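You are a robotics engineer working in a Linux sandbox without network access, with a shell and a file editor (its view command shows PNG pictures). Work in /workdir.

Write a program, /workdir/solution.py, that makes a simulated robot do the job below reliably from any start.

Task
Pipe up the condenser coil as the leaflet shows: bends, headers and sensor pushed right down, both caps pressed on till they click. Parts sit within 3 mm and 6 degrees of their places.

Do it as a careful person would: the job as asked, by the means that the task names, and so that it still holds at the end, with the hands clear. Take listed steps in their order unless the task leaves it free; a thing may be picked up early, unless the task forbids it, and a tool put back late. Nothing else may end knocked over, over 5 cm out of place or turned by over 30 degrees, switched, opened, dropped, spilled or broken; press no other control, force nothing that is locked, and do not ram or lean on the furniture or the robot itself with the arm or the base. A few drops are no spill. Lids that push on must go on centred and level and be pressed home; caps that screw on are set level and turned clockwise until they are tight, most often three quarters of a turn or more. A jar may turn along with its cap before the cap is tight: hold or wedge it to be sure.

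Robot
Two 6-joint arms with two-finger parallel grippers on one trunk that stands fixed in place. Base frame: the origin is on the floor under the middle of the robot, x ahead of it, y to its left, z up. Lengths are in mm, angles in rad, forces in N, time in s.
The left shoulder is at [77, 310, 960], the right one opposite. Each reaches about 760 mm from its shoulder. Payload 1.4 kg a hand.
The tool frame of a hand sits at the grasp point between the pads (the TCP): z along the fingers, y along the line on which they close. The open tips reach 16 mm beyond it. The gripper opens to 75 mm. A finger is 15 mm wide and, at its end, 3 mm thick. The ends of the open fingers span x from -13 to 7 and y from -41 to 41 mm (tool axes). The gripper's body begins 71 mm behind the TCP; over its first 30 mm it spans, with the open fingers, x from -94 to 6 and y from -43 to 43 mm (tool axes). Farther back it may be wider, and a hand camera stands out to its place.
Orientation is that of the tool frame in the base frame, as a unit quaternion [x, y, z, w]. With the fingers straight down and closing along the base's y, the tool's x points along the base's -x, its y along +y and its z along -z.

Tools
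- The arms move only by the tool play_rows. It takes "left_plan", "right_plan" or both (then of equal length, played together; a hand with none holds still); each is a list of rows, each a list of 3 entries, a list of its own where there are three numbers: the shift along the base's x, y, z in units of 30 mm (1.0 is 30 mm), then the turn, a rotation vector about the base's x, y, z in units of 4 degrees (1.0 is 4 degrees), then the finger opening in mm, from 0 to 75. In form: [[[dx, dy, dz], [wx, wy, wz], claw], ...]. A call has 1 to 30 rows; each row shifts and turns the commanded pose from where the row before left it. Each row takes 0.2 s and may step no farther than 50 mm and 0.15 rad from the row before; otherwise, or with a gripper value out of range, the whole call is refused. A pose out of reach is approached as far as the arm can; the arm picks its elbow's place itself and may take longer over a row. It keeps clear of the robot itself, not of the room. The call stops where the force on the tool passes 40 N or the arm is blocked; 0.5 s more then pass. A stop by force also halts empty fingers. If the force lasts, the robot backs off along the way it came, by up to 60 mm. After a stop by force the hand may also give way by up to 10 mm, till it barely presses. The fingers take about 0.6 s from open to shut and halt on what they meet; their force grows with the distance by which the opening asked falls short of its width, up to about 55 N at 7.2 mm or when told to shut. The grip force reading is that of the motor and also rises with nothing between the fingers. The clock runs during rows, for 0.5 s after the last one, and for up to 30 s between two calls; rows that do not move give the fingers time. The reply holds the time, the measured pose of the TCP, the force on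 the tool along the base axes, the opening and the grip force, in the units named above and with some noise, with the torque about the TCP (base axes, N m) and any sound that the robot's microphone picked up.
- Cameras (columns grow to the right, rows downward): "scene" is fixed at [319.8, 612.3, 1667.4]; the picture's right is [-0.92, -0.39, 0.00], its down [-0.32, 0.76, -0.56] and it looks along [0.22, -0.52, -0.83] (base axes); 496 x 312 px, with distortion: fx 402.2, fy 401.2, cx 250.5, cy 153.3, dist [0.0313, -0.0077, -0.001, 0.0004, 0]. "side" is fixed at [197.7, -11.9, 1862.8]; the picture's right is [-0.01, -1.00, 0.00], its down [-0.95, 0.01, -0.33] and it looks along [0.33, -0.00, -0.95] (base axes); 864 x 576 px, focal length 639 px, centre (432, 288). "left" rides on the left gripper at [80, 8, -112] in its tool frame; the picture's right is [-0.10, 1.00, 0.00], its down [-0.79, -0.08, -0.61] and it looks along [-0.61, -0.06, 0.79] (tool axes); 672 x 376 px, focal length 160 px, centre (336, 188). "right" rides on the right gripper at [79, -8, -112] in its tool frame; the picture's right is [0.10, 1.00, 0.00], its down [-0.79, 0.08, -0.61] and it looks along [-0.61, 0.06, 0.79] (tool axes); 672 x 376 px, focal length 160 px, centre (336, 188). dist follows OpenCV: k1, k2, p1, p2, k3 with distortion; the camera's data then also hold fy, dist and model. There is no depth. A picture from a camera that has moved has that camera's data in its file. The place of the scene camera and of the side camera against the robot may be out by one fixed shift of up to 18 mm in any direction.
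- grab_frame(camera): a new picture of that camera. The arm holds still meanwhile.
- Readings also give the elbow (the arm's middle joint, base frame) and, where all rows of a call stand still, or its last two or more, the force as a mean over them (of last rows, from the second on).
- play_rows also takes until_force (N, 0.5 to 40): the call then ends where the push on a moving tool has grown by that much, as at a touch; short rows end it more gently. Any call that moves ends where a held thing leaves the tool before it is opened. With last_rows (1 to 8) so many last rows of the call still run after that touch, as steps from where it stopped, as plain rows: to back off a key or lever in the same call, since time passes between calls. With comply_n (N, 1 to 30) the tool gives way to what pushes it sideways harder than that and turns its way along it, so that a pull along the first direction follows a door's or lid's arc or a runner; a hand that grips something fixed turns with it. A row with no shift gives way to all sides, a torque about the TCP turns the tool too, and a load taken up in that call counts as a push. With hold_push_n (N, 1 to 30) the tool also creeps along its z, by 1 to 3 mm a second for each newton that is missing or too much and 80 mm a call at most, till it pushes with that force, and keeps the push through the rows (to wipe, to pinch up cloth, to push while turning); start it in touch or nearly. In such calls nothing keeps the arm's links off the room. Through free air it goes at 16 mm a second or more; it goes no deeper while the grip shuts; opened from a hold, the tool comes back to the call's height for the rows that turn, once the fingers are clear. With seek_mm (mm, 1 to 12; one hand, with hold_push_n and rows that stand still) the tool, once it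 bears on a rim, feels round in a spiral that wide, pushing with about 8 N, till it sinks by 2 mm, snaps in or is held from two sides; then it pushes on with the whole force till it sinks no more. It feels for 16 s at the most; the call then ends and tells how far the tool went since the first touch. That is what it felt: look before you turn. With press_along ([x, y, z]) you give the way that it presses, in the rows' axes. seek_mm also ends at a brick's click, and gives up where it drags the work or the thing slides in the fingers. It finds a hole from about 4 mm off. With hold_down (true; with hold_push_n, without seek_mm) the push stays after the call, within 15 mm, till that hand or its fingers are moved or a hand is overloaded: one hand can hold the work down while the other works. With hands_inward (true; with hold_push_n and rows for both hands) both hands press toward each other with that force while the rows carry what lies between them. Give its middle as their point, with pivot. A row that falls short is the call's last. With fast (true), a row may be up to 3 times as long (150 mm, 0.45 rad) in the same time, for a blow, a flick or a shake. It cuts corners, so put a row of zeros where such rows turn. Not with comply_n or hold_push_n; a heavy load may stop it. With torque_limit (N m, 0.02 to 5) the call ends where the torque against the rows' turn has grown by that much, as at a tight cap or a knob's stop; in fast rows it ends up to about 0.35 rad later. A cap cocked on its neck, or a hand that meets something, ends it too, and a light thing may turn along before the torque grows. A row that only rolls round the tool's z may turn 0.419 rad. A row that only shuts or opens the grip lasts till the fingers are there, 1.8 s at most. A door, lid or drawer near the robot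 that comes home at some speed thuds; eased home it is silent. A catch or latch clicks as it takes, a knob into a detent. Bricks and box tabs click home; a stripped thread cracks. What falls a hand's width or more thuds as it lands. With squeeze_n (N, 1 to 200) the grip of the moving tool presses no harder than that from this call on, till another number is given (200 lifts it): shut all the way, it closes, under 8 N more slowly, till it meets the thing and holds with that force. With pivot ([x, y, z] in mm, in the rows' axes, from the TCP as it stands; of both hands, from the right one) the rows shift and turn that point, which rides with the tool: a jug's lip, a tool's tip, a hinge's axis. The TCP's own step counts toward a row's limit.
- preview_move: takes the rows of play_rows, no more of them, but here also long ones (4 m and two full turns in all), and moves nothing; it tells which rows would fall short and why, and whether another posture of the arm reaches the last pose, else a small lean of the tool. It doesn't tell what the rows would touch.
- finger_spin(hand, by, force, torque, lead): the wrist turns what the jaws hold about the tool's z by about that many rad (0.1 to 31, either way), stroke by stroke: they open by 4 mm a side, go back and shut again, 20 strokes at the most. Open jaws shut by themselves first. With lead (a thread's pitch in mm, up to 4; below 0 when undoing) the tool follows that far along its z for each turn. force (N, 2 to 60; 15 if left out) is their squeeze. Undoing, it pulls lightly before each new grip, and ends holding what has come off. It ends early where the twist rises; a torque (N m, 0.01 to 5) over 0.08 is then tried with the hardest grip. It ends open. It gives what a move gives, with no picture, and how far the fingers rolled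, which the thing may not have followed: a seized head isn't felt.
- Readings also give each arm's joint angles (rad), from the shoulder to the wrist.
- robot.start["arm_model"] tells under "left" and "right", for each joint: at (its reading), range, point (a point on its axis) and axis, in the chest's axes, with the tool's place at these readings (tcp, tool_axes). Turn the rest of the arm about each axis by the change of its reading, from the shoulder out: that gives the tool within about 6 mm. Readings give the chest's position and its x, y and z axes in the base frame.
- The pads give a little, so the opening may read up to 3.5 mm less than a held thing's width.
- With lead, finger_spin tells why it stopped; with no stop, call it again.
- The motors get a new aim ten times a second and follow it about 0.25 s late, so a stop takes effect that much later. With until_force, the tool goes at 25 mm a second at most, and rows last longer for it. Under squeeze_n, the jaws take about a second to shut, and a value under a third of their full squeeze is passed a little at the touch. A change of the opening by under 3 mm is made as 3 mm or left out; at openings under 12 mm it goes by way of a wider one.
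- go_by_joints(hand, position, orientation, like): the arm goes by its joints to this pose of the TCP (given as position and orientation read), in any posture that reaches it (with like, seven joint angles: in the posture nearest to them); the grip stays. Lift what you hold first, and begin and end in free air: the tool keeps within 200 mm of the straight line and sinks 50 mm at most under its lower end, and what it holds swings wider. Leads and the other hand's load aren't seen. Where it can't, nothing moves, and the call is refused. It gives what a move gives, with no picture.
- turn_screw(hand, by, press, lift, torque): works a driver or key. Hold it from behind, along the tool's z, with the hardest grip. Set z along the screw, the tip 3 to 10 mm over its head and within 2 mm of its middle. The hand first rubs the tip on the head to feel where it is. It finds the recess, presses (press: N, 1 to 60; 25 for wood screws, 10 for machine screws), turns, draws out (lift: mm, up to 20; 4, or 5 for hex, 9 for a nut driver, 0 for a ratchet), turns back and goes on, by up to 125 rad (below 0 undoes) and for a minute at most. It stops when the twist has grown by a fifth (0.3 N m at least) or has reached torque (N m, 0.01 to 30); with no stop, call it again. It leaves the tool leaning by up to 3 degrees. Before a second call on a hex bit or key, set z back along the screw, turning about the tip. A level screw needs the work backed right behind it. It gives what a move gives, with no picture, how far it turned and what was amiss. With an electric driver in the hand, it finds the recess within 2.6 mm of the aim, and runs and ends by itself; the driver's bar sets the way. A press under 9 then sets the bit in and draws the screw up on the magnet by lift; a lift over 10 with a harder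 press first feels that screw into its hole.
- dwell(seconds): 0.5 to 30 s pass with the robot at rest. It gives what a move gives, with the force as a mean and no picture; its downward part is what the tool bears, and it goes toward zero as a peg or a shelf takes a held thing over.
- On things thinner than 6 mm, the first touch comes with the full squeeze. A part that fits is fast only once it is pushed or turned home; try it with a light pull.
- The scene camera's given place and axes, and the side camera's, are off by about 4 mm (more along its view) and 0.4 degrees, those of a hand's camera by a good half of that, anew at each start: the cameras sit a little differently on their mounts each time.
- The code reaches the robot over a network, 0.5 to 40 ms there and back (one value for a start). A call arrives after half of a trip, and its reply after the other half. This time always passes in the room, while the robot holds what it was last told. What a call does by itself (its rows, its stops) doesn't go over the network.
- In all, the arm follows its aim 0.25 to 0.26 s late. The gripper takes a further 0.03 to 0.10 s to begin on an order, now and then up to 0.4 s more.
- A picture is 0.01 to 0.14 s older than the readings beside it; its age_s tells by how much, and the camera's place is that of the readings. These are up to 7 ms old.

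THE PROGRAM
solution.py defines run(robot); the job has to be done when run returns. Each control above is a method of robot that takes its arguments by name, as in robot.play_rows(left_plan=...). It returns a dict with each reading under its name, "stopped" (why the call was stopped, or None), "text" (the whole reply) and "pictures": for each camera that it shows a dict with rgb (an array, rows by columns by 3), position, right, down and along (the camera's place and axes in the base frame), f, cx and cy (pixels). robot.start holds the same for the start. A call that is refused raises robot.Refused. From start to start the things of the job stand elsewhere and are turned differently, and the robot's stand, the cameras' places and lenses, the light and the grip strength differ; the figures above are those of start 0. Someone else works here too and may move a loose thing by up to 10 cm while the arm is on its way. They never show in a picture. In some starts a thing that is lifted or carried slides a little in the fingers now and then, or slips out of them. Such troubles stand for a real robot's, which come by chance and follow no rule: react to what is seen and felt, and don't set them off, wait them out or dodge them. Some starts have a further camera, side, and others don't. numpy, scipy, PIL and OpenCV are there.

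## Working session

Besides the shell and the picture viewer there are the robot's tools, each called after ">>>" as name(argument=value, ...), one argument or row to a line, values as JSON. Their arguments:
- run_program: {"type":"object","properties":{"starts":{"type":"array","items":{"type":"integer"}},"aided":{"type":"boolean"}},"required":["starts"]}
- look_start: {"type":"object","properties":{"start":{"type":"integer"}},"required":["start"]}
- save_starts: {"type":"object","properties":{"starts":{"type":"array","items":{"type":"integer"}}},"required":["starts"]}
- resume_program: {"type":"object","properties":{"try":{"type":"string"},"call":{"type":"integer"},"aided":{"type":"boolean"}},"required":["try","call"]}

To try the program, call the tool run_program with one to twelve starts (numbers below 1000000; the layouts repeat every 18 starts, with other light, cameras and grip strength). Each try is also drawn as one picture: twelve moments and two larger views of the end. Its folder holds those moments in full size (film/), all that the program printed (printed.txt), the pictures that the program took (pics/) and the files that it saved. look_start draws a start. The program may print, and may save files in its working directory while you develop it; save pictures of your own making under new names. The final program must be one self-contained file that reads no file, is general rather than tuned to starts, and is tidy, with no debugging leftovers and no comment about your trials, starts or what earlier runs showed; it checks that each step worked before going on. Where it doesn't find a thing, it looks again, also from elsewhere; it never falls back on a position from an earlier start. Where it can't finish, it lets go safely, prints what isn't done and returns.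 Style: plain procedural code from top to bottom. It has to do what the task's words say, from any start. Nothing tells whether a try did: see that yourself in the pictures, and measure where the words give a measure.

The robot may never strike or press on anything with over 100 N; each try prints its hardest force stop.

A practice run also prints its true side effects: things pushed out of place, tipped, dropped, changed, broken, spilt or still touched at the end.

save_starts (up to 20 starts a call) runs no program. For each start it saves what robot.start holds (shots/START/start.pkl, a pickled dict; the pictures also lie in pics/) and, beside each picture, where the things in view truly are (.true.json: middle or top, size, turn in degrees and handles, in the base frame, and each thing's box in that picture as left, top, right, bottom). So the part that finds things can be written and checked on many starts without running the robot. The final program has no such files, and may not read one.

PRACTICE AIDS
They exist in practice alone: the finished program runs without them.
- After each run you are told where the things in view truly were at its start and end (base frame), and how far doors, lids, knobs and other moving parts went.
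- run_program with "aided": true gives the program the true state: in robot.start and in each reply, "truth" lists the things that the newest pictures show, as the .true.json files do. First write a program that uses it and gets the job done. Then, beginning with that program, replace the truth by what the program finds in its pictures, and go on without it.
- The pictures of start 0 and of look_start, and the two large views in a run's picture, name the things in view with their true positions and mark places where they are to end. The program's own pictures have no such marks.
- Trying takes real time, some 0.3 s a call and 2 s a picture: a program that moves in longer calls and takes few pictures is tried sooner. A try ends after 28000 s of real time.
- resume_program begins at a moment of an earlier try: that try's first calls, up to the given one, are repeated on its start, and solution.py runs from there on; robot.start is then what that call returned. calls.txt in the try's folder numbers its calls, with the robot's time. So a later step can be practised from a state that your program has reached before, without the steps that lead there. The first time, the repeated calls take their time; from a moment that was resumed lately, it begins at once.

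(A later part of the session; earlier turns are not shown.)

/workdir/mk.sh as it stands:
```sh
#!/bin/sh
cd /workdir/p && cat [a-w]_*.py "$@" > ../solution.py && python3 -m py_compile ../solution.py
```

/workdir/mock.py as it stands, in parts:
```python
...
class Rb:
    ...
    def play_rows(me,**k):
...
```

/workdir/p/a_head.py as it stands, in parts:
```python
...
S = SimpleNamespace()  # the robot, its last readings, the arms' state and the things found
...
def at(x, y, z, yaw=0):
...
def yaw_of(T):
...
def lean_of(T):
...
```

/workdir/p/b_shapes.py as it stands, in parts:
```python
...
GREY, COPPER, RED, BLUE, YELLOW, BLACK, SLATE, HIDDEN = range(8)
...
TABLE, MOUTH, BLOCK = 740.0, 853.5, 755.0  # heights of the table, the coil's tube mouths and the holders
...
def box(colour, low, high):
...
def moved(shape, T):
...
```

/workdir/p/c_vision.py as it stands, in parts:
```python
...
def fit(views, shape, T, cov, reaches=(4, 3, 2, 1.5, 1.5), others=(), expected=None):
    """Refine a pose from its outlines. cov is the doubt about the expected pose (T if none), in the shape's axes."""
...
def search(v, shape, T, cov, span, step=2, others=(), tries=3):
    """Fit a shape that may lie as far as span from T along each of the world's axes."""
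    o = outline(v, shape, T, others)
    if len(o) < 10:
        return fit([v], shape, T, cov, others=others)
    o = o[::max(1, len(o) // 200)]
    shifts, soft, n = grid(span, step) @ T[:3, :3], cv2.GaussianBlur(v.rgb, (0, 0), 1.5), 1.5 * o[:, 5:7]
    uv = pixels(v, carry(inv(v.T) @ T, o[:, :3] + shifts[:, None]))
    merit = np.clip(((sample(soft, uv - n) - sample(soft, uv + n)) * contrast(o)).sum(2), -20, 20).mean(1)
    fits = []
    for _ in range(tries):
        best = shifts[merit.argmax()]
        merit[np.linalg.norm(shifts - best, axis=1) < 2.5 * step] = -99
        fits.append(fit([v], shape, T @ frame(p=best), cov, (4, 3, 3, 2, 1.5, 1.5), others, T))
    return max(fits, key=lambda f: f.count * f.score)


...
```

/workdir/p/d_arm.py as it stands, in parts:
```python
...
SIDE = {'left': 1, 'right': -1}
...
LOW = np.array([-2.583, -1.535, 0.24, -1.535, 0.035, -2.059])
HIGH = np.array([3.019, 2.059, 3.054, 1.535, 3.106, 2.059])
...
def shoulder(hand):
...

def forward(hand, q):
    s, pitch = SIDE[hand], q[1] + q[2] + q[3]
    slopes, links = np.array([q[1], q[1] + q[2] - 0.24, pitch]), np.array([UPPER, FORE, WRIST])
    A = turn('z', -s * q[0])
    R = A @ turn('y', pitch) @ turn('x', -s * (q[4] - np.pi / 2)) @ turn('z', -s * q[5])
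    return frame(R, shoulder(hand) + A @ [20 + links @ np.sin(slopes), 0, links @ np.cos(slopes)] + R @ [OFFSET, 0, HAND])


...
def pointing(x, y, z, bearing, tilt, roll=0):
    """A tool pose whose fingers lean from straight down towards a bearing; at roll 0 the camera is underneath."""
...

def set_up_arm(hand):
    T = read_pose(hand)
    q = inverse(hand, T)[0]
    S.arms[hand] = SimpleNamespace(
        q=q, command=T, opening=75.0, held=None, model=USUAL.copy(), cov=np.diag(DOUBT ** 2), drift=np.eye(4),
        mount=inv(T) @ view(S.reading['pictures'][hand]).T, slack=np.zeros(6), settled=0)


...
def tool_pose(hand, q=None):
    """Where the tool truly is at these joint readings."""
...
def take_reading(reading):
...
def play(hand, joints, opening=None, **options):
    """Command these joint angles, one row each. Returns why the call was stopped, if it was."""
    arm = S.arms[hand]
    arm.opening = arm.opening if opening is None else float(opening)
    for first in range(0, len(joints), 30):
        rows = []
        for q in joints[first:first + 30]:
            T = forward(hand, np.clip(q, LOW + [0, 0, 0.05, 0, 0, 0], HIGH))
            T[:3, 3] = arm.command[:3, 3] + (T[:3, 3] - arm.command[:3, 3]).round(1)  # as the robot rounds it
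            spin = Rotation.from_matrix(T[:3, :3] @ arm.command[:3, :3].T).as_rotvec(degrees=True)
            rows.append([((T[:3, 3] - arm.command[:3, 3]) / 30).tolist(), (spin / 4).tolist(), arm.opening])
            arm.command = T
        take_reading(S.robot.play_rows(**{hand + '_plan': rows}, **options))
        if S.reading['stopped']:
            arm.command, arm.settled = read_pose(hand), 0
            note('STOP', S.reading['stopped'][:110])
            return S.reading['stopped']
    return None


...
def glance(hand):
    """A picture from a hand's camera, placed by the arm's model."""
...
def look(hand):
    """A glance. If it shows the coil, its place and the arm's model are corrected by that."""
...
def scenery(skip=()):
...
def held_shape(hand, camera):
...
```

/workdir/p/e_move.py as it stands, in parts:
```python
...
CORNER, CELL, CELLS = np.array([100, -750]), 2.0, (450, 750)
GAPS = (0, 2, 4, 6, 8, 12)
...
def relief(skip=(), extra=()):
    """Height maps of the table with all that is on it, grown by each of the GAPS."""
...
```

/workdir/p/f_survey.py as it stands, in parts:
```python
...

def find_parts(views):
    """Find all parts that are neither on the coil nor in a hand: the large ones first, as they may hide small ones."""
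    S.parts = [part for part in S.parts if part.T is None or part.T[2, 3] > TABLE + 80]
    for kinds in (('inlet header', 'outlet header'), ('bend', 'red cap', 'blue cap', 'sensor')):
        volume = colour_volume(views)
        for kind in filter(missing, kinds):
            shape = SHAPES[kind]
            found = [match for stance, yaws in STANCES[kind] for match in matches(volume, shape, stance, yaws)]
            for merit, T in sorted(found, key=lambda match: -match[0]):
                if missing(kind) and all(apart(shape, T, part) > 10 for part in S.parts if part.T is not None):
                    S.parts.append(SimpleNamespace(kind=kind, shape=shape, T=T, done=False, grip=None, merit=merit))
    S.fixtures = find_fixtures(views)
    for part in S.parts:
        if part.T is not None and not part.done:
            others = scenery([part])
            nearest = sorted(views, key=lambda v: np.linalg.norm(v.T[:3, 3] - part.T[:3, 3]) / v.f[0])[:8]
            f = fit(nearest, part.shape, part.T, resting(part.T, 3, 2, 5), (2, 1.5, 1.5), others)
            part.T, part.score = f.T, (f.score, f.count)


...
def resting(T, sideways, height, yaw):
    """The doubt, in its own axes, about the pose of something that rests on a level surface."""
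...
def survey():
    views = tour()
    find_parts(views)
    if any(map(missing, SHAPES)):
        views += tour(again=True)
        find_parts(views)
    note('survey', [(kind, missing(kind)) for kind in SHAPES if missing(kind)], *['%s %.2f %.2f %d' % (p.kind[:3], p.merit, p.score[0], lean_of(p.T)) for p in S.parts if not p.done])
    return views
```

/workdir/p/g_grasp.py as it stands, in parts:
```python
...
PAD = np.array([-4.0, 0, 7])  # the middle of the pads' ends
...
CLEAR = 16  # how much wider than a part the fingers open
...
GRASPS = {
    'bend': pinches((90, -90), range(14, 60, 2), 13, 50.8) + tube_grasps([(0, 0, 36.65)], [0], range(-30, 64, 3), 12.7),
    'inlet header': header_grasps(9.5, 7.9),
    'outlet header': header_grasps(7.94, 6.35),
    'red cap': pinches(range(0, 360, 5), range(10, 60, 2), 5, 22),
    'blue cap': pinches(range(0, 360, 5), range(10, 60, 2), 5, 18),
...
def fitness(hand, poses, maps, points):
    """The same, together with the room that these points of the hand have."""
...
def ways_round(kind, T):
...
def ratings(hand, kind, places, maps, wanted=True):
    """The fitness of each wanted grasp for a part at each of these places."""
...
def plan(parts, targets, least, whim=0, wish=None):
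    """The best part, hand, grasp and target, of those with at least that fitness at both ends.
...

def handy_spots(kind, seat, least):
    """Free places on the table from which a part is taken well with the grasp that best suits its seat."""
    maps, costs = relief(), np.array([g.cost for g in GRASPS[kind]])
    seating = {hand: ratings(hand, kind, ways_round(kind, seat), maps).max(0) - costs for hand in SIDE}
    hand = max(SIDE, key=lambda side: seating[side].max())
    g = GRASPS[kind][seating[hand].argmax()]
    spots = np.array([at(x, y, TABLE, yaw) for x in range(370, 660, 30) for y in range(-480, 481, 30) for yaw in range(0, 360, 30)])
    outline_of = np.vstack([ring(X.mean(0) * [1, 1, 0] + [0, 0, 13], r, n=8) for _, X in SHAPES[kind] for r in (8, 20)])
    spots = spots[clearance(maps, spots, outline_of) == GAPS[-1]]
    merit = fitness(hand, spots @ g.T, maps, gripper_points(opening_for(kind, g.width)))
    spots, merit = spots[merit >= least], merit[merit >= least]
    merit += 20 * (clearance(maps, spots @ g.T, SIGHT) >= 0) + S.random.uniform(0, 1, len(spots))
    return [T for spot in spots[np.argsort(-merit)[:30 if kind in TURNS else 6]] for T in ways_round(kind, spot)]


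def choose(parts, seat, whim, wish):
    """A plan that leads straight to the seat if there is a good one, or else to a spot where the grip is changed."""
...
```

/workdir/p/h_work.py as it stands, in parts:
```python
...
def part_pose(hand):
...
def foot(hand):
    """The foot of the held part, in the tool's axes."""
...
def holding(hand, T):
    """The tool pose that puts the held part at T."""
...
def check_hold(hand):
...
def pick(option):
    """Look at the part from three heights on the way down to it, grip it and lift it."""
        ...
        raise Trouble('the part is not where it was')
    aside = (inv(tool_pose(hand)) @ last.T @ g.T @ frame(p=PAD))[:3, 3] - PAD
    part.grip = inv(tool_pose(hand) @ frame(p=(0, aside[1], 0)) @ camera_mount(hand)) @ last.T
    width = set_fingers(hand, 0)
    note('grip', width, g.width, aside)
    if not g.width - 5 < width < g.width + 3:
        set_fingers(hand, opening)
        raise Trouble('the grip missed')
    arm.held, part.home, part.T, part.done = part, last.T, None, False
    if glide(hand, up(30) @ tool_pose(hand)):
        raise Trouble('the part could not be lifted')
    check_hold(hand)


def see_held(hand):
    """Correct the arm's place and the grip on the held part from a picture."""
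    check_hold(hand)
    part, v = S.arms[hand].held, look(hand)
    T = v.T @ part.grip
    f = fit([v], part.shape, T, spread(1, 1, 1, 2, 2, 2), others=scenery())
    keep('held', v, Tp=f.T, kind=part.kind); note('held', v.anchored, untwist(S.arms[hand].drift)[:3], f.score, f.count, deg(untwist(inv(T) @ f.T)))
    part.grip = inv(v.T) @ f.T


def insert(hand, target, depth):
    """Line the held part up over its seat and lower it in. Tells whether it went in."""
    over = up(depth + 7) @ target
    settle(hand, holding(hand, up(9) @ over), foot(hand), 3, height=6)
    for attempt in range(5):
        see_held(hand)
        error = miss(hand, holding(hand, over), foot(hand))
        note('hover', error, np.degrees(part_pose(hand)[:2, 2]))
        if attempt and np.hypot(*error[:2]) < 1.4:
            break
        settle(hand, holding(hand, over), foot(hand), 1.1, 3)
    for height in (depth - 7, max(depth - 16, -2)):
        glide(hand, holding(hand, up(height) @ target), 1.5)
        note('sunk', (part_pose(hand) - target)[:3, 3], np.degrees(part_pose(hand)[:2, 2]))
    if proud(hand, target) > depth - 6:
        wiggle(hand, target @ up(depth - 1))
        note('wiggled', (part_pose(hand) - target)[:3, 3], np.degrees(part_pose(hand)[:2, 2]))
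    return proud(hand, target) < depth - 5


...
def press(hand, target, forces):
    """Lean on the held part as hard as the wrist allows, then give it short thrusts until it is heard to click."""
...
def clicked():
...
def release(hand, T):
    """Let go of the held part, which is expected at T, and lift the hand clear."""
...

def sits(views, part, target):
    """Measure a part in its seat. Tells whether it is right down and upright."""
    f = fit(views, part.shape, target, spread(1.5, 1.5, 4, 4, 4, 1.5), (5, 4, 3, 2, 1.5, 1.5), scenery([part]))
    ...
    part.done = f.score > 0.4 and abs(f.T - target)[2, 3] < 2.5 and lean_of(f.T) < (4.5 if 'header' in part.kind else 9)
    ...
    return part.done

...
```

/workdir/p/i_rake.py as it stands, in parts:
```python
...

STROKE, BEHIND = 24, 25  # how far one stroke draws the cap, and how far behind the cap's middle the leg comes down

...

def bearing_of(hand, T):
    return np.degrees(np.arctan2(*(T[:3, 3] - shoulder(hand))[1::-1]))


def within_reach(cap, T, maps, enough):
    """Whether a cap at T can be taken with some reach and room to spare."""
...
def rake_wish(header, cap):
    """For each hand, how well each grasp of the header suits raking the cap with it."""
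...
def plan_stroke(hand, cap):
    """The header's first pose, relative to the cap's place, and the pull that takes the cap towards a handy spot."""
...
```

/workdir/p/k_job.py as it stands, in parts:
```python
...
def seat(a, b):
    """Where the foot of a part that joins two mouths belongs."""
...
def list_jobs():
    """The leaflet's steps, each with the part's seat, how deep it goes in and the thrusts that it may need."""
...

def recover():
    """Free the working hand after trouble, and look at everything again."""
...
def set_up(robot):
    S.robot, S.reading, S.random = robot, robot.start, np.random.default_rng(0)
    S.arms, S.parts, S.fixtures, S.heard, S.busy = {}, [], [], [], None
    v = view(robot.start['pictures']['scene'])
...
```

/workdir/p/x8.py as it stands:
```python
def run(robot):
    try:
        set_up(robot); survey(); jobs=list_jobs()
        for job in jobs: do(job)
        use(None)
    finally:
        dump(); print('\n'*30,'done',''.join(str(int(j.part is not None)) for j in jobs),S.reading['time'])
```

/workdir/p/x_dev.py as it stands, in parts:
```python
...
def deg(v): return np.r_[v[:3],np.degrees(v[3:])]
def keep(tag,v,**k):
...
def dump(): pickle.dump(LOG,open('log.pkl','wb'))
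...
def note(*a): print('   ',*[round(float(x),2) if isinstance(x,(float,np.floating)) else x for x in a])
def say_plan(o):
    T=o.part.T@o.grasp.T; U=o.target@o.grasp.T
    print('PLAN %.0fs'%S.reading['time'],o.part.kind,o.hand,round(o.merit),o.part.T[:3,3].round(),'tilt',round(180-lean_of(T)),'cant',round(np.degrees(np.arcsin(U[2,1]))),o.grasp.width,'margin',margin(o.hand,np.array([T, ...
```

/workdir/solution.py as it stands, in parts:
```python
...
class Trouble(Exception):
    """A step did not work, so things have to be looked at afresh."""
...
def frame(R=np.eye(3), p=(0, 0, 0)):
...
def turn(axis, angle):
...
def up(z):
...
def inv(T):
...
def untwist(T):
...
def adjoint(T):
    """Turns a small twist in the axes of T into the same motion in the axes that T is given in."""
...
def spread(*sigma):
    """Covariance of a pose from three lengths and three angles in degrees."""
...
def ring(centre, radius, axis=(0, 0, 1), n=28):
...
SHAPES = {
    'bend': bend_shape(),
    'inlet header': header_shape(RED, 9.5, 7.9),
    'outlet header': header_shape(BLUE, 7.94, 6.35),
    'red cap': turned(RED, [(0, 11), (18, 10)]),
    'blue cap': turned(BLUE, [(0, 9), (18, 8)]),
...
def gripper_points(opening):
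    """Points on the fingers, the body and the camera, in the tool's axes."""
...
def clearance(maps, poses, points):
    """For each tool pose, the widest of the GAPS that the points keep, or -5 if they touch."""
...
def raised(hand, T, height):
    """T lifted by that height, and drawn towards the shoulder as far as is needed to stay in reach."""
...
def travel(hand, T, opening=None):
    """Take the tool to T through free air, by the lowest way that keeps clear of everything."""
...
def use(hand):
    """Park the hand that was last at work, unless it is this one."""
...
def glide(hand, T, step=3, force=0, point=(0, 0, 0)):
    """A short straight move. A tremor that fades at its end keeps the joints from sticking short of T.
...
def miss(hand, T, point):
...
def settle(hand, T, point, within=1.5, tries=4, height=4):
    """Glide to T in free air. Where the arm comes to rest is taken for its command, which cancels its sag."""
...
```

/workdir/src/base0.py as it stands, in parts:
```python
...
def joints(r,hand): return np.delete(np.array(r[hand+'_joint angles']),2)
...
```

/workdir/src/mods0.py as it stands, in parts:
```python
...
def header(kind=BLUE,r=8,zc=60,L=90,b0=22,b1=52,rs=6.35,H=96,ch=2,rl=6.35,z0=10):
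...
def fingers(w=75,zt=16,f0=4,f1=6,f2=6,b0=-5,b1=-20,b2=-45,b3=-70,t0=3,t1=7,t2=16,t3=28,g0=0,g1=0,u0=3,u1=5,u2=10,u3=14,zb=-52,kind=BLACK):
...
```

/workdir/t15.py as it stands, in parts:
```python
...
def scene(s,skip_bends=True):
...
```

View /workdir/shots/11/pics/000_scene.png

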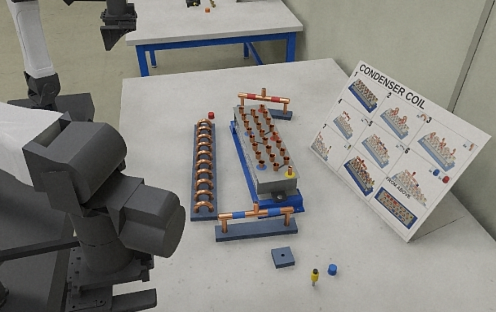

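```bash
cd /workdir; ls shots/11/pics; cat > t18.py <<'E'
from t15 import *
s=int(sys.argv[1])
jobs=scene(s,False)
B=[p.T[:2,3] for p in S.parts if p.kind=='bend' and p.T[2,3]>743]
(x,y),(a,b),yaw=cv2.minAreaRect(np.array(B,np.float32)); 
if a<b: a,yaw=b,yaw+90
S.fixtures+=moved(box(SLATE,(-a/2-21,-34,TABLE),(a/2+21,34,BLOCK)),at(x,y,0,yaw))
for p in S.parts: print(p.kind,p.T[:3,3],round(yaw_of(p.T)))
for k,j in enumerate(jobs[:10]):
    parts=[p for p in S.parts if p.kind==j.kind and not p.done]; t=time.time()
    o=choose(parts,j.seat,0,None)
    m=relief()
    print(k,[ratings(h,'bend',ways_round('bend',j.seat),m).max() for h in SIDE],[ratings(h,'bend',[p.T for p in parts],m).max() for h in SIDE],end=' ')
    if not o: print('NO PLAN',j.kind); parts[0].T=j.seat; parts[0].done=True; continue
    say_plan(o); o.part.T=j.seat; o.part.done=True
E
python3 t18.py 11
```

```text
000_left.json
000_left.png
000_left.true.json
000_right.json
000_right.png
000_right.true.json
000_scene.json
000_scene.png
000_scene.true.json
000_side.json
000_side.png
000_side.true.json
bend [509. 306. 745.] -7
bend [504. 265. 745.] -7
bend [499. 223. 745.] -7
bend [493. 181. 745.] -7
bend [488. 140. 745.] -7
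bend [483.  98. 745.] -7
bend [477.  56. 745.] -7
bend [472.  15. 745.] -7
bend [466. -27. 745.] -7
bend [461. -69. 745.] -7
inlet header [724. 366. 745.] -26
outlet header [ 579. -152.  745.] -4
sensor [ 666. -325.  740.] 164
red cap [542. 383. 740.] -41
blue cap [ 718. -301.  740.] -24
0 [np.float64(30.0), np.float64(-1000.0)] [np.float64(45.0), np.float64(45.0)] PLAN 0s bend left 58 [493. 181. 745.] tilt 46 cant 0 50.8 margin [22. 30.] gap [2. 2.]
1 [np.float64(38.327616951794525), np.float64(-1000.0)] [np.float64(45.0), np.float64(45.0)] NO PLAN bend
2 [np.float64(45.0), np.float64(-1000.0)] [np.float64(45.0), np.float64(45.0)] PLAN 0s bend left 94 [488. 140. 745.] tilt 40 cant 0 50.8 margin [32. 31.] gap [2. 4.]
3 [np.float64(30.0), np.float64(30.0)] [np.float64(45.0), np.float64(45.0)] PLAN 0s bend right 56 [466. -27. 745.] tilt 54 cant 0 50.8 margin [42. 26.] gap [2. 2.]
4 [np.float64(30.0), np.float64(-1000.0)] [np.float64(45.0), np.float64(45.0)] PLAN 0s bend left 80 [483.  98. 745.] tilt 34 cant 0 50.8 margin [41. 41.] gap [2. 2.]
5 [np.float64(45.0), np.float64(45.0)] [np.float64(45.0), np.float64(45.0)] PLAN 0s bend left 79 [504. 265. 745.] tilt 44 cant 0 50.8 margin [ 9. 19.] gap [2. 4.]
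6 [np.float64(48.5), np.float64(-1000.0)] [np.float64(45.0), np.float64(45.0)] PLAN 0s bend left 108 [499. 223. 745.] tilt 36 cant 0 12.7 margin [82. 35.] gap [4. 6.]
7 [np.float64(41.06397259930456), np.float64(-1000.0)] [np.float64(45.0), np.float64(45.0)] PLAN 0s bend left 92 [477.  56. 745.] tilt 60 cant 0 12.7 margin [47. 11.] gap [4. 6.]
8 [np.float64(48.5), np.float64(-973.1805734003756)] [np.float64(45.0), np.float64(45.0)] PLAN 0s bend left 107 [472.  15. 745.] tilt 42 cant 0 12.7 margin [67. 28.] gap [4. 6.]
9 [np.float64(-1000.0), np.float64(48.5)] [np.float64(45.0), np.float64(45.0)] PLAN 0s bend right 106 [461. -69. 745.] tilt 51 cant 0 12.7 margin [54. 31.] gap [4. 6.]
```

```bash
cd /workdir; cat >> t18.py <<'E'
jobs=scene(s,False)
j=jobs[1]; m=relief()
r=ratings('left','bend',ways_round('bend',j.seat),m).max(0)
flat=[np.full(CELLS,TABLE+g) for g in GAPS]
t=ratings('left','bend',[at(430,250,TABLE,y) for y in range(0,360,30)],flat).max(0)
for g,a,b in zip(GRASPS['bend'],r,t):
    if a>-100: print(g.width,round(180-lean_of(g.T)),round(a),round(b))
E
python3 t18.py 11 | tail -n +26
```

```text
50.8 56 25 30
50.8 58 38 -970
50.8 56 25 30
50.8 58 38 -970
```

```bash
cd /workdir; python3 - <<'E'
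s=open('p/g_grasp.py').read()
old=s[s.index("    maps, costs = relief(), np.array([g.cost for g in GRASPS[kind]])\n    seating"):s.index("    spots = np.array([at(x, y, TABLE, yaw)")]
new='''    maps, bare, suits = relief(), [np.full(CELLS, TABLE + gap) for gap in GAPS], {}
    for hand, side in SIDE.items():
        taking = ratings(hand, kind, [at(430, 250 * side, TABLE, yaw) for yaw in range(0, 360, 30)], bare).max(0)
        seating = ratings(hand, kind, ways_round(kind, seat), maps).max(0)
        suits[hand] = np.minimum(taking, seating) - [g.cost / 2 for g in GRASPS[kind]]
    hand = max(SIDE, key=lambda name: suits[name].max())
    g = GRASPS[kind][suits[hand].argmax()]
'''
open('p/g_grasp.py','w').write(s.replace(old,new))
E
./mk.sh x_dev.py x8.py; python3 t17.py 11 | cut -c1-170
cat > t19.py <<'E'
from t15 import *
for s in (6,4,3,5,14):
    jobs=scene(s)
    for j in jobs[10:12]:
        h=[p for p in S.parts if p.kind==j.kind]
        for least in (20,10,0,-30):
            o=plan(h,ways_round(j.kind,j.seat),least)
            if o: print(s,least,end=' '); say_plan(o); break
        else: print(s,j.kind,'none',h[0].T[:2,3],yaw_of(h[0].T))
        h[0].T=j.seat
E
python3 t19.py
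```

```text
== 11 [655.  79.]
0 0s  sight [-5.] PLAN 0s bend left 58 [493. 181. 745.] tilt 46 cant 0 50.8 margin [22. 30.] gap [2. 2.]
0 2s VIA [370. 300.] sight [12.] PLAN 0s bend left 117 [509. 306. 745.] tilt 0 cant 0 12.7 margin [27. 52.] gap [ 4. 12.]
1 0s  sight [12.] PLAN 0s bend left 81 [370. 300. 740.] tilt 56 cant 0 50.8 margin [33.  9.] gap [2. 4.]
0 0s  sight [-5.] PLAN 0s bend right 56 [466. -27. 745.] tilt 54 cant 0 50.8 margin [42. 26.] gap [2. 2.]
0 0s  sight [12.] PLAN 0s bend left 79 [504. 265. 745.] tilt 44 cant 0 50.8 margin [ 9. 19.] gap [2. 4.]
6 inlet header none [752. 279.] -6.000000000000001
6 20 PLAN 0s outlet header right 118 [ 665. -255.  745.] tilt 48 cant 0 12.7 margin [28. 28.] gap [ 6. 12.]
4 20 PLAN 0s inlet header left 99 [740. 392. 745.] tilt 76 cant 0 15.8 margin [ 8. 24.] gap [4. 8.]
4 20 PLAN 0s outlet header right 116 [ 656. -160.  745.] tilt 60 cant 0 12.7 margin [38. 43.] gap [ 6. 12.]
3 20 PLAN 0s inlet header left 112 [708. 255. 745.] tilt 60 cant 0 15.8 margin [41. 29.] gap [ 4. 12.]
3 20 PLAN 0s outlet header right 117 [ 683. -265.  745.] tilt 52 cant 0 12.7 margin [34. 55.] gap [ 6. 12.]
5 20 PLAN 0s inlet header left 113 [611. 305. 745.] tilt 56 cant 0 15.8 margin [36. 31.] gap [ 4. 12.]
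5 20 PLAN 0s outlet header right 119 [ 614. -259.  745.] tilt 44 cant 0 12.7 margin [30. 34.] gap [ 6. 12.]
14 20 PLAN 0s inlet header left 111 [678. 357. 745.] tilt 64 cant 0 15.8 margin [46. 37.] gap [ 4. 12.]
14 20 PLAN 0s outlet header right 116 [ 679. -170.  745.] tilt 60 cant 0 12.7 margin [32. 34.] gap [ 6. 12.]
```

```bash
cd /workdir; for r in 1 2 9; do echo == $r; grep -E "seen|thrust|PLAN.*(header|cap|sensor)|: the" runs/022_start$r/printed.txt | cut -c1-140 | tail -n 28; done; cat runs/023_start9/solution.py | head -30
```

```text
== 1
bend: the part is not where it was 194.1 []
bend: the part is not where it was 284.6 []
bend: the part is not where it was 372.6 []
    seen bend True 0.85 149 [-0.55 -0.36  2.38] [0.19 0.57]
    seen bend True 0.82 91 [ 0.06 -0.22  2.43] [-0.43  0.49]
    seen bend True 0.87 85 [0.42 0.33 2.03] [ 1.15 -0.61]
    seen bend True 0.95 69 [0.3  0.34 2.39] [ 0.32 -1.35]
    seen bend True 0.88 67 [0.13 0.18 2.37] [0.62 0.36]
    seen bend True 0.93 90 [ 0.14 -0.02  0.79] [-0.96 -0.11]
    seen bend True 0.8 56 [-0.06  0.02  2.27] [-0.01 -0.07]
    seen bend True 0.92 49 [-0.04  0.19  2.26] [0.35 0.63]
    seen bend True 0.97 164 [-0.15  0.69  1.12] [ 1.69 -0.04]
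PLAN 1137s inlet header left 87 [610. 277. 747.] tilt 48 cant 0 15.8 margin [68. 29.]
    seen inlet header True 0.74 478 [ 2.11 -1.19  1.74] [-1.51  0.91]
PLAN 1258s outlet header right 97 [ 627. -254.  747.] tilt 36 cant 0 12.7 margin [33. 29.]
    seen outlet header True 0.76 291 [0.93 0.91 2.38] [-1.34 -1.42]
PLAN 1329s red cap left 109 [707. 408. 742.] tilt 50 cant 0 22 margin [22. 30.]
    thrust 16 [1.57 3.75 0.65] []
    thrust 20 [-0.19  3.19  0.22] []
    thrust 25 [-0.6   2.26 -0.88] ['heard: snap']
    seen red cap True 1.0 84 [0.44 0.21 1.31] [-0.19 -0.05]
PLAN 1446s blue cap right 112 [ 560. -410.  741.] tilt 36 cant 0 18 margin [29. 29.]
    thrust 16 [-1.59 -1.04  0.45] []
    thrust 20 [-0.59 -2.    0.12] ['heard: snap']
    seen blue cap True 0.98 65 [-0.47 -0.5   1.71] [-0.68 -1.34]
PLAN 1533s sensor right 112 [ 498. -316.  742.] tilt 37 cant 0 16 margin [64. 38.]
    thrust 12 [ 1.34  2.36 -0.29] []
    seen sensor True 0.73 82 [1.06 0.43 1.36] [2.18 2.26]
== 2
    seen bend True 0.76 100 [0.36 0.07 1.85] [1.31 0.42]
bend: the part is not where it was 1106.2 []
bend: the part is not where it was 1197.3 []
bend: the part is not where it was 1287.7 []
bend: the part is not where it was 1382.5 []
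    seen bend True 0.94 75 [ 0.24 -0.72  2.18] [0.79 1.46]
    seen bend True 0.98 131 [ 0.26 -0.06  0.97] [-0.11  0.06]
    seen bend True 0.98 183 [0.1  0.16 1.99] [-0.06 -0.01]
    seen bend True 0.97 164 [0.28 0.09 1.59] [-0.02 -0.24]
    seen bend True 0.88 161 [ 0.39 -0.38  1.22] [-0.18  0.76]
PLAN 1834s inlet header left 85 [672. 281. 747.] tilt 60 cant 0 15.8 margin [36. 27.]
    seen inlet header True 0.76 524 [ 2.15 -0.42  1.89] [-2.04  0.56]
PLAN 1914s outlet header right 91 [ 689. -258.  747.] tilt 64 cant 0 12.7 margin [44. 55.]
    seen outlet header True 0.69 313 [1.68 0.91 1.45] [-0.91 -0.59]
PLAN 1995s red cap left 80 [711. 344. 742.] tilt 54 cant 0 22 margin [51. 15.]
red cap: the part is not where it was 2020.4 []
PLAN 2075s red cap left 102 [711. 343. 742.] tilt 54 cant 0 22 margin [49. 14.]
    thrust 16 [-3.28  0.46 -0.56] ['heard: snap']
    seen red cap True 1.0 90 [ 0.22 -0.06  1.33] [1.21 0.22]
PLAN 2156s blue cap right 109 [ 673. -417.  742.] tilt 48 cant 0 18 margin [41. 33.]
    thrust 16 [ 3.67 -2.54 -0.74] []
    thrust 20 [ 1.09  0.44 -1.65] ['heard: snap']
    seen blue cap True 0.89 62 [-0.34 -0.38  1.23] [-0.26 -0.93]
PLAN 2249s sensor right 109 [ 547. -255.  743.] tilt 52 cant 0 16 margin [55. 43.]
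    thrust 12 [-0.08  3.26  0.48] []
    seen sensor True 0.89 101 [0.92 0.55 1.5 ] [4.25 4.38]
sensor: the part does not sit right 2328.6 []
    NO PLAN sensor 0
== 9
bend: the part is not where it was 1119.2 []
    seen bend True 0.78 124 [ 0.32 -0.24  2.42] [1.77 0.09]
    seen bend True 0.93 68 [ 0.29 -0.06  1.82] [0.6  0.54]
bend: the part is not where it was 1359.9 []
bend: the part is not where it was 1449.7 []
    seen bend True 0.92 65 [ 0.36 -0.63  2.23] [0.48 1.15]
bend: the part is not where it was 1629.5 []
bend: the part is not where it was 1703.7 []
    seen bend True 0.94 82 [ 0.24 -0.06  1.05] [-0.32 -1.02]
    seen bend True 0.96 179 [0.45 0.24 1.5 ] [ 0.95 -0.11]
    seen bend True 0.87 166 [0.17 0.59 1.29] [ 0.26 -1.06]
PLAN 1956s inlet header left 87 [629. 411. 746.] tilt 52 cant 0 15.8 margin [45. 36.]
    seen inlet header True 0.72 501 [ 2.41 -0.52  2.34] [-2.36  0.93]
PLAN 2027s outlet header right 92 [ 681. -153.  747.] tilt 60 cant 0 12.7 margin [24. 37.]
    seen outlet header True 0.84 401 [ 0.48 -0.83  2.02] [-1.01 -0.51]
PLAN 2096s red cap left 109 [707. 500. 742.] tilt 50 cant 0 22 margin [29. 30.]
    thrust 16 [-0.62  3.97 -1.59] ['heard: snap']
    seen red cap True 0.92 83 [ 0.4  -0.06  1.3 ] [ 0.43 -0.72]
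PLAN 2185s blue cap right 100 [ 491. -324.  741.] tilt 52 cant 0 18 margin [38. 16.]
    thrust 16 [-4.66  2.84 -1.07] []
    thrust 20 [-4.15  2.21 -0.98] []
    thrust 25 [-0.47 -1.29 -2.02] ['heard: snap']
    seen blue cap True 0.81 61 [-0.25 -0.63  1.31] [ 0.8  -1.59]
PLAN 2280s sensor right 109 [ 563. -216.  743.] tilt 52 cant 0 16 margin [65. 27.]
    thrust 12 [2.71 4.84 0.83] []
    seen sensor True 0.88 115 [1.18 0.56 1.72] [4.31 2.98]
sensor: the part does not sit right 2349.3 []
    NO PLAN sensor 0
def run(robot):
    for cam in ('scene','side'):
        r=robot.grab_frame(camera=cam)
        for t in r['truth']:
            if t['centre'][2]>800 and 'bend' in t['name']: print(cam,t)
    print(list(r.keys()))
```

```bash
cd /workdir; python3 - <<'E'
s=open('p/h_work.py').read()

old=s[s.index('def see_held'):s.index('def insert')]
new='''def see_held(hand):
    """Correct the arm's place and the grip on the held part from a picture, also where it has slid in the fingers."""
    check_hold(hand)
    part, v, others = S.arms[hand].held, look(hand), scenery()
    T, pads = v.T @ part.grip, tool_pose(hand) @ frame(p=PAD)
    f = fit([v], part.shape, T, spread(1, 1, 1, 2, 2, 2), others=others)
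    keep('held', v, Tp=f.T, kind=part.kind); note('held', v.anchored, untwist(S.arms[hand].drift)[:3], f.score, f.count, deg(untwist(inv(T) @ f.T)))
    if f.score < 0.5:
        A = adjoint(inv(T) @ pads)
        doubt = A @ spread(6, 0.7, 6, 1.5, 15, 1.5) @ A.T
        slides = [pads @ frame(turn('y', angle), (x, 0, z)) @ inv(pads) @ T
                  for angle in (-0.3, 0, 0.3) for x, z in ((0, 0), (-6, 0), (6, 0), (0, 6))]
        slid = max((fit([v], part.shape, slide, doubt, (6, 4, 3, 2, 1.5, 1.5), others, T) for slide in slides), key=worth)
        f = slid if worth(slid) > 1.5 * worth(f) else f
        keep('slid', v, Tp=slid.T, kind=part.kind); note('slid', slid.score, slid.count, f is slid, deg(untwist(inv(pads) @ slid.T @ inv(T) @ pads)))
    part.grip = inv(v.T) @ f.T


'''
s=s.replace(old,new)
old=s[s.index('def sits'):]
new='''def stand(hand, T):
    """Stand the held part on the table at about T."""
    travel(hand, raised(hand, holding(hand, T), 45))
    see_held(hand)
    settle(hand, holding(hand, up(12) @ T), foot(hand), 3)
    see_held(hand)
    glide(hand, holding(hand, T), 1.5, 3.5, foot(hand))
    note('stood', (part_pose(hand) - T)[:3, 3], np.degrees(part_pose(hand)[:2, 2]))
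    release(hand, at(*part_pose(hand)[:2, 3], TABLE, yaw_of(part_pose(hand))))


def sits(views, part, target):
    """Measure a part in its seat. Tells whether it is right down and upright."""
    f = fit(views, part.shape, target, spread(0.8, 0.8, 5, 4, 4, 1.5), (5, 4, 3, 2, 1.5, 1.5), scenery([part]))
    keep('free', views[0], Tp=f.T, kind=part.kind); note('seen', part.kind, views[0].anchored, f.score, f.count, (f.T - target)[:3, 3], np.degrees(f.T[:2, 2]))
    part.done = f.score > 0.4 and abs(f.T - target)[2, 3] < 2.5 and lean_of(f.T) < (4.5 if 'header' in part.kind else 9)
    part.T, part.seen = target if part.done else f.T, f.score > 0.4
    return part.done


def close_views(hand, T):
    """Pictures of a place on the coil from several sides."""
    views, maps = [], relief()
    for bearing in (-40, 0, 40):
        options = np.array([pointing(*T[:3, 3] + [0, 0, z], bearing_of(hand, T) + bearing, tilt) @ up(-back)
                            for tilt in (35, 50) for z in (30, 60, 90) for back in (50, 90)])
        travel(hand, options[fitness(hand, up(-12) @ options, maps, gripper_points(75)).argmax()], 75)
        views.append(look(hand))
    return views


def put(hand, target, job):
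    """Seat the held part, let go of it and check it."""
    travel(hand, raised(hand, holding(hand, target), job.depth + 35))
    see_held(hand)
    S.heard = []
    for _ in range(4):
        if insert(hand, target, job.depth):
            press(hand, target, job.forces)
            if clicked() or 'cap' not in job.kind:
                break
    else:
        raise Trouble('the part does not go home')
    job.part, job.seat = release(hand, target), target
    if not sits([look(hand)], job.part, target) and not sits(close_views(hand, target), job.part, target):
        raise Trouble('the part does not sit right')


'''
s=s.replace(old,new)
open('p/h_work.py','w').write(s)

s=open('p/c_vision.py').read()
s=s.replace("""    return max(fits, key=lambda f: f.count * f.score)
""","""    return max(fits, key=worth)


def worth(f):
    return f.count * f.score
""")
open('p/c_vision.py','w').write(s)

s=open('p/i_rake.py').read()
s=s.replace('''def bearing_of(hand, T):
    return np.degrees(np.arctan2(*(T[:3, 3] - shoulder(hand))[1::-1]))


''','')
s=s.rstrip()+'''


def far_cap(header):
    """The cap that belongs on this header, if it stands out of reach."""
    for cap in S.parts:
        if cap.kind == CAPS.get(header.kind) and not on_coil(cap) and not within_reach(cap, cap.T, relief([header, cap]), 35):
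            return cap
    return None


def follow(hand, cap):
    """Find the cap again near where it is expected. Tells whether it was seen."""
    v = glance(hand)
    f = search(v, cap.shape, cap.T, resting(cap.T, 8, 1.5, 1), (16, 16, 0), others=scenery([cap]) + held_shape(hand, v.T))
    keep('rake', v, Tp=f.T, kind=cap.kind); note('follow', f.score, f.count, f.T[:3, 3], (f.T - cap.T)[:3, 3])
    if f.score > 0.5:
        cap.T = f.T
    return f.score > 0.5


def rake(hand, cap):
    """Draw a far cap nearer, stroke by stroke, with a leg of the held header."""
    for _ in range(8):
        stroke = None if within_reach(cap, cap.T, relief([cap]), 37) else plan_stroke(hand, cap)
        if stroke is None:
            return
        start, pull = stroke
        note('stroke', cap.T[:2, 3], pull, yaw_of(start))
        travel(hand, raised(hand, holding(hand, at(*cap.T[:2, 3], 0) @ start), 50))
        see_held(hand)
        for height, within in ((30, 3), (22, 1.5)):
            if not follow(hand, cap):
                return
            settle(hand, holding(hand, at(*cap.T[:2, 3], height) @ start), foot(hand), within)
        T, way = holding(hand, at(*cap.T[:2, 3], 0) @ start), pull / np.linalg.norm(pull)
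        glide(hand, T)
        note('down', miss(hand, T, foot(hand)))
        glide(hand, frame(p=pull) @ T, 2)
        note('pulled', miss(hand, frame(p=pull) @ T, foot(hand)))
        glide(hand, frame(p=pull - 8 * way + [0, 0, 30]) @ T)
        cap.T = frame(p=pull - (BEHIND - 16) * way) @ cap.T
        if not follow(hand, cap):
            return


'''
s=s.replace("STROKE, BEHIND =","CAPS = {'inlet header': 'red cap', 'outlet header': 'blue cap'}\nSTROKE, BEHIND =")
open('p/i_rake.py','w').write(s)

s=open('p/d_arm.py').read()
s=s.replace('''def forward(hand, q):''','''def bearing_of(hand, T):
    return np.degrees(np.arctan2(*(T[:3, 3] - shoulder(hand))[1::-1]))


def forward(hand, q):''')
old=s[s.index("        rows = []\n        for q in joints"):s.index("        if S.reading['stopped']:")]
new='''        rows, aim = [], arm.command
        for q in joints[first:first + 30]:
            T = forward(hand, np.clip(q, LOW + [0, 0, 0.05, 0, 0, 0], HIGH))
            T[:3, 3] = aim[:3, 3] + (T[:3, 3] - aim[:3, 3]).round(1)  # as the robot rounds it
            spin = Rotation.from_matrix(T[:3, :3] @ aim[:3, :3].T).as_rotvec(degrees=True)
            rows.append([((T[:3, 3] - aim[:3, 3]) / 30).tolist(), (spin / 4).tolist(), arm.opening])
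            aim = T
        try:
            reading = S.robot.play_rows(**{hand + '_plan': rows}, **options)
        except S.robot.Refused as refusal:
            raise Trouble(f'a move was refused ({refusal})')
        arm.command = aim
        take_reading(reading)
'''
s=s.replace(old,new)
open('p/d_arm.py','w').write(s)

s=open('p/f_survey.py').read()
s=s.replace("S.parts = [part for part in S.parts if part.T is None or part.T[2, 3] > TABLE + 80]","S.parts = [part for part in S.parts if on_coil(part) and part.seen]")
s=s.replace('''def find_parts(views):
    """Find all parts that are neither on the coil nor in a hand: the large ones first, as they may hide small ones."""''','''def on_coil(part):
    return part.T[2, 3] > TABLE + 80


def find_parts(views):
    """Find all parts that are not on the coil: the large ones first, as they may hide small ones."""''')
s=s.replace("for part in S.parts if part.T is not None):\n                    S.parts.append(SimpleNamespace(kind=kind, shape=shape, T=T, done=False, grip=None, merit=merit))","for part in S.parts):\n                    S.parts.append(SimpleNamespace(kind=kind, shape=shape, T=T, seen=True, done=False, merit=merit))")
s=s.replace("        if part.T is not None and not part.done:\n            others","        if not on_coil(part):\n            others")
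s=s.replace("for p in S.parts if not p.done])","for p in S.parts if not on_coil(p)])")
open('p/f_survey.py','w').write(s)

s=open('p/h_work.py').read()
s=s.replace("arm.held, part.home, part.T, part.done = part, last.T, None, False","arm.held, part.T, part.done = part, None, False")
open('p/h_work.py','w').write(s)

s=open('p/k_job.py').read()
old=s[s.index('def recover'):s.index('def set_up')]
new='''def finished(job):
    return job.part is not None and job.part.done


def free_hand():
    """Lift the working hand clear, and stand what it still holds on the table."""
    hand = S.busy
    if hand is None:
        return
    arm = S.arms[hand]
    if arm.held and S.reading[hand + '_width'] < 6:
        arm.held = None
        S.parts = [part for part in S.parts if part.T is not None]
    glide(hand, raised(hand, tool_pose(hand), 40))
    if arm.held:
        spots = free_spots(arm.held.kind)
        merit = fitness(hand, holding(hand, spots), relief(), gripper_points(S.reading[hand + '_width'] + CLEAR))
        stand(hand, spots[np.argmax(merit - np.linalg.norm(spots[:, :2, 3] - [450, 200 * SIDE[hand]], axis=1) / 50)])


def attempt(job, whim):
    """Take a part for this job and seat it, or bring it to where it can be gripped better."""
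    loose = [part for part in S.parts if part.kind == job.kind and not part.done]
    parts = [part for part in loose if np.linalg.norm((part.T - job.seat)[:3, 3]) < 25] or loose
    if not parts:
        raise Trouble('the part is not found')
    cap = far_cap(parts[0]) if job.kind in CAPS else None
    option = cap and choose(parts, job.seat, whim, rake_wish(parts[0], cap))
    if not option:
        cap, option = None, choose(parts, job.seat, whim, None)
    if not option:
        raise Trouble('the part is out of reach')
    say_plan(option)
    pick(option)
    if cap:
        rake(option.hand, cap)
    if option.direct:
        put(option.hand, option.target, job)
    else:
        stand(option.hand, option.target)


def do(job):
    troubles = 0
    for _ in range(8):
        try:
            if S.upset:
                free_hand()
                survey()
                S.upset = False
            attempt(job, 3 * troubles)
        except Trouble as trouble:
            print(f'{job.kind}: {trouble}', S.reading['time'], S.heard)
            S.upset, troubles = True, troubles + 1
        if finished(job) or troubles == 4:
            return


def inspect(jobs):
    """Measure all seated parts again from both hands."""
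    views = []
    for hand, side in SIDE.items():
        use(hand)
        views += close_views(hand, S.coil @ at(0, 90 * side, 20))
    for job in filter(finished, jobs):
        sits(views, job.part, job.seat)


'''
s=s.replace(old,new)
s=s.replace("S.arms, S.parts, S.fixtures, S.heard, S.busy = {}, [], [], [], None","S.arms, S.parts, S.fixtures, S.heard, S.busy, S.upset = {}, [], [], [], None, True")
open('p/k_job.py','w').write(s)

s=open('p/g_grasp.py').read()
old=s[s.index("    spots = np.array([at(x, y, TABLE, yaw)"):s.index("    merit = fitness(hand, spots @ g.T")]
s=s.replace(old,"    spots = free_spots(kind)\n")
s=s.replace('''def handy_spots(''','''def free_spots(kind):
    """Poses in which such a part can stand on the table with room around it."""
    spots = np.array([at(x, y, TABLE, yaw) for x in range(370, 660, 30) for y in range(-480, 481, 30) for yaw in range(0, 360, 30)])
    around = np.vstack([ring(X.mean(0) * [1, 1, 0] + [0, 0, 13], r, n=8) for _, X in SHAPES[kind] for r in (8, 20)])
    return spots[clearance(relief(), spots, around) == GAPS[-1]]


def handy_spots(''')
open('p/g_grasp.py','w').write(s)
E
cat > p/x8.py <<'E'
def run(robot):
    jobs=[]
    try:
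        set_up(robot); jobs=list_jobs()
        for job in jobs: do(job)
        inspect(jobs)
        use(None)
    finally:
        dump(); print('\n'.join([' ']*1450),'done',''.join(str(int(finished(j))) for j in jobs),S.reading['time'])
E
sed -i "s/print('PLAN %.0fs'%S.reading\['time'\],/print('PLAN %.0fs'%S.reading['time'],'' if getattr(o,'direct',1) else 'VIA %s'%o.target[:2,3],/" p/x_dev.py
./mk.sh x_dev.py x8.py; python3 -m pyflakes solution.py 2>/dev/null | head; python3 t17.py 6 | cut -c1-170
```

```text
== 6 [664.   1.]
0 4s VIA [460. 360.] sight [12.] PLAN 0s VIA [460. 360.] inlet header left 113 [752. 279. 745.] tilt 56 cant 0 15.8 margin [28. 50.] gap [ 4. 12.]
1 0s  sight [12.] PLAN 0s  inlet header left 122 [460. 360. 740.] tilt 60 cant 0 15.8 margin [43. 26.] gap [ 4. 12.]
0 6s  sight [12.] PLAN 0s  red cap left 66 [754. 376. 740.] tilt 54 cant 0 22 margin [16. 13.] gap [0. 8.]
```

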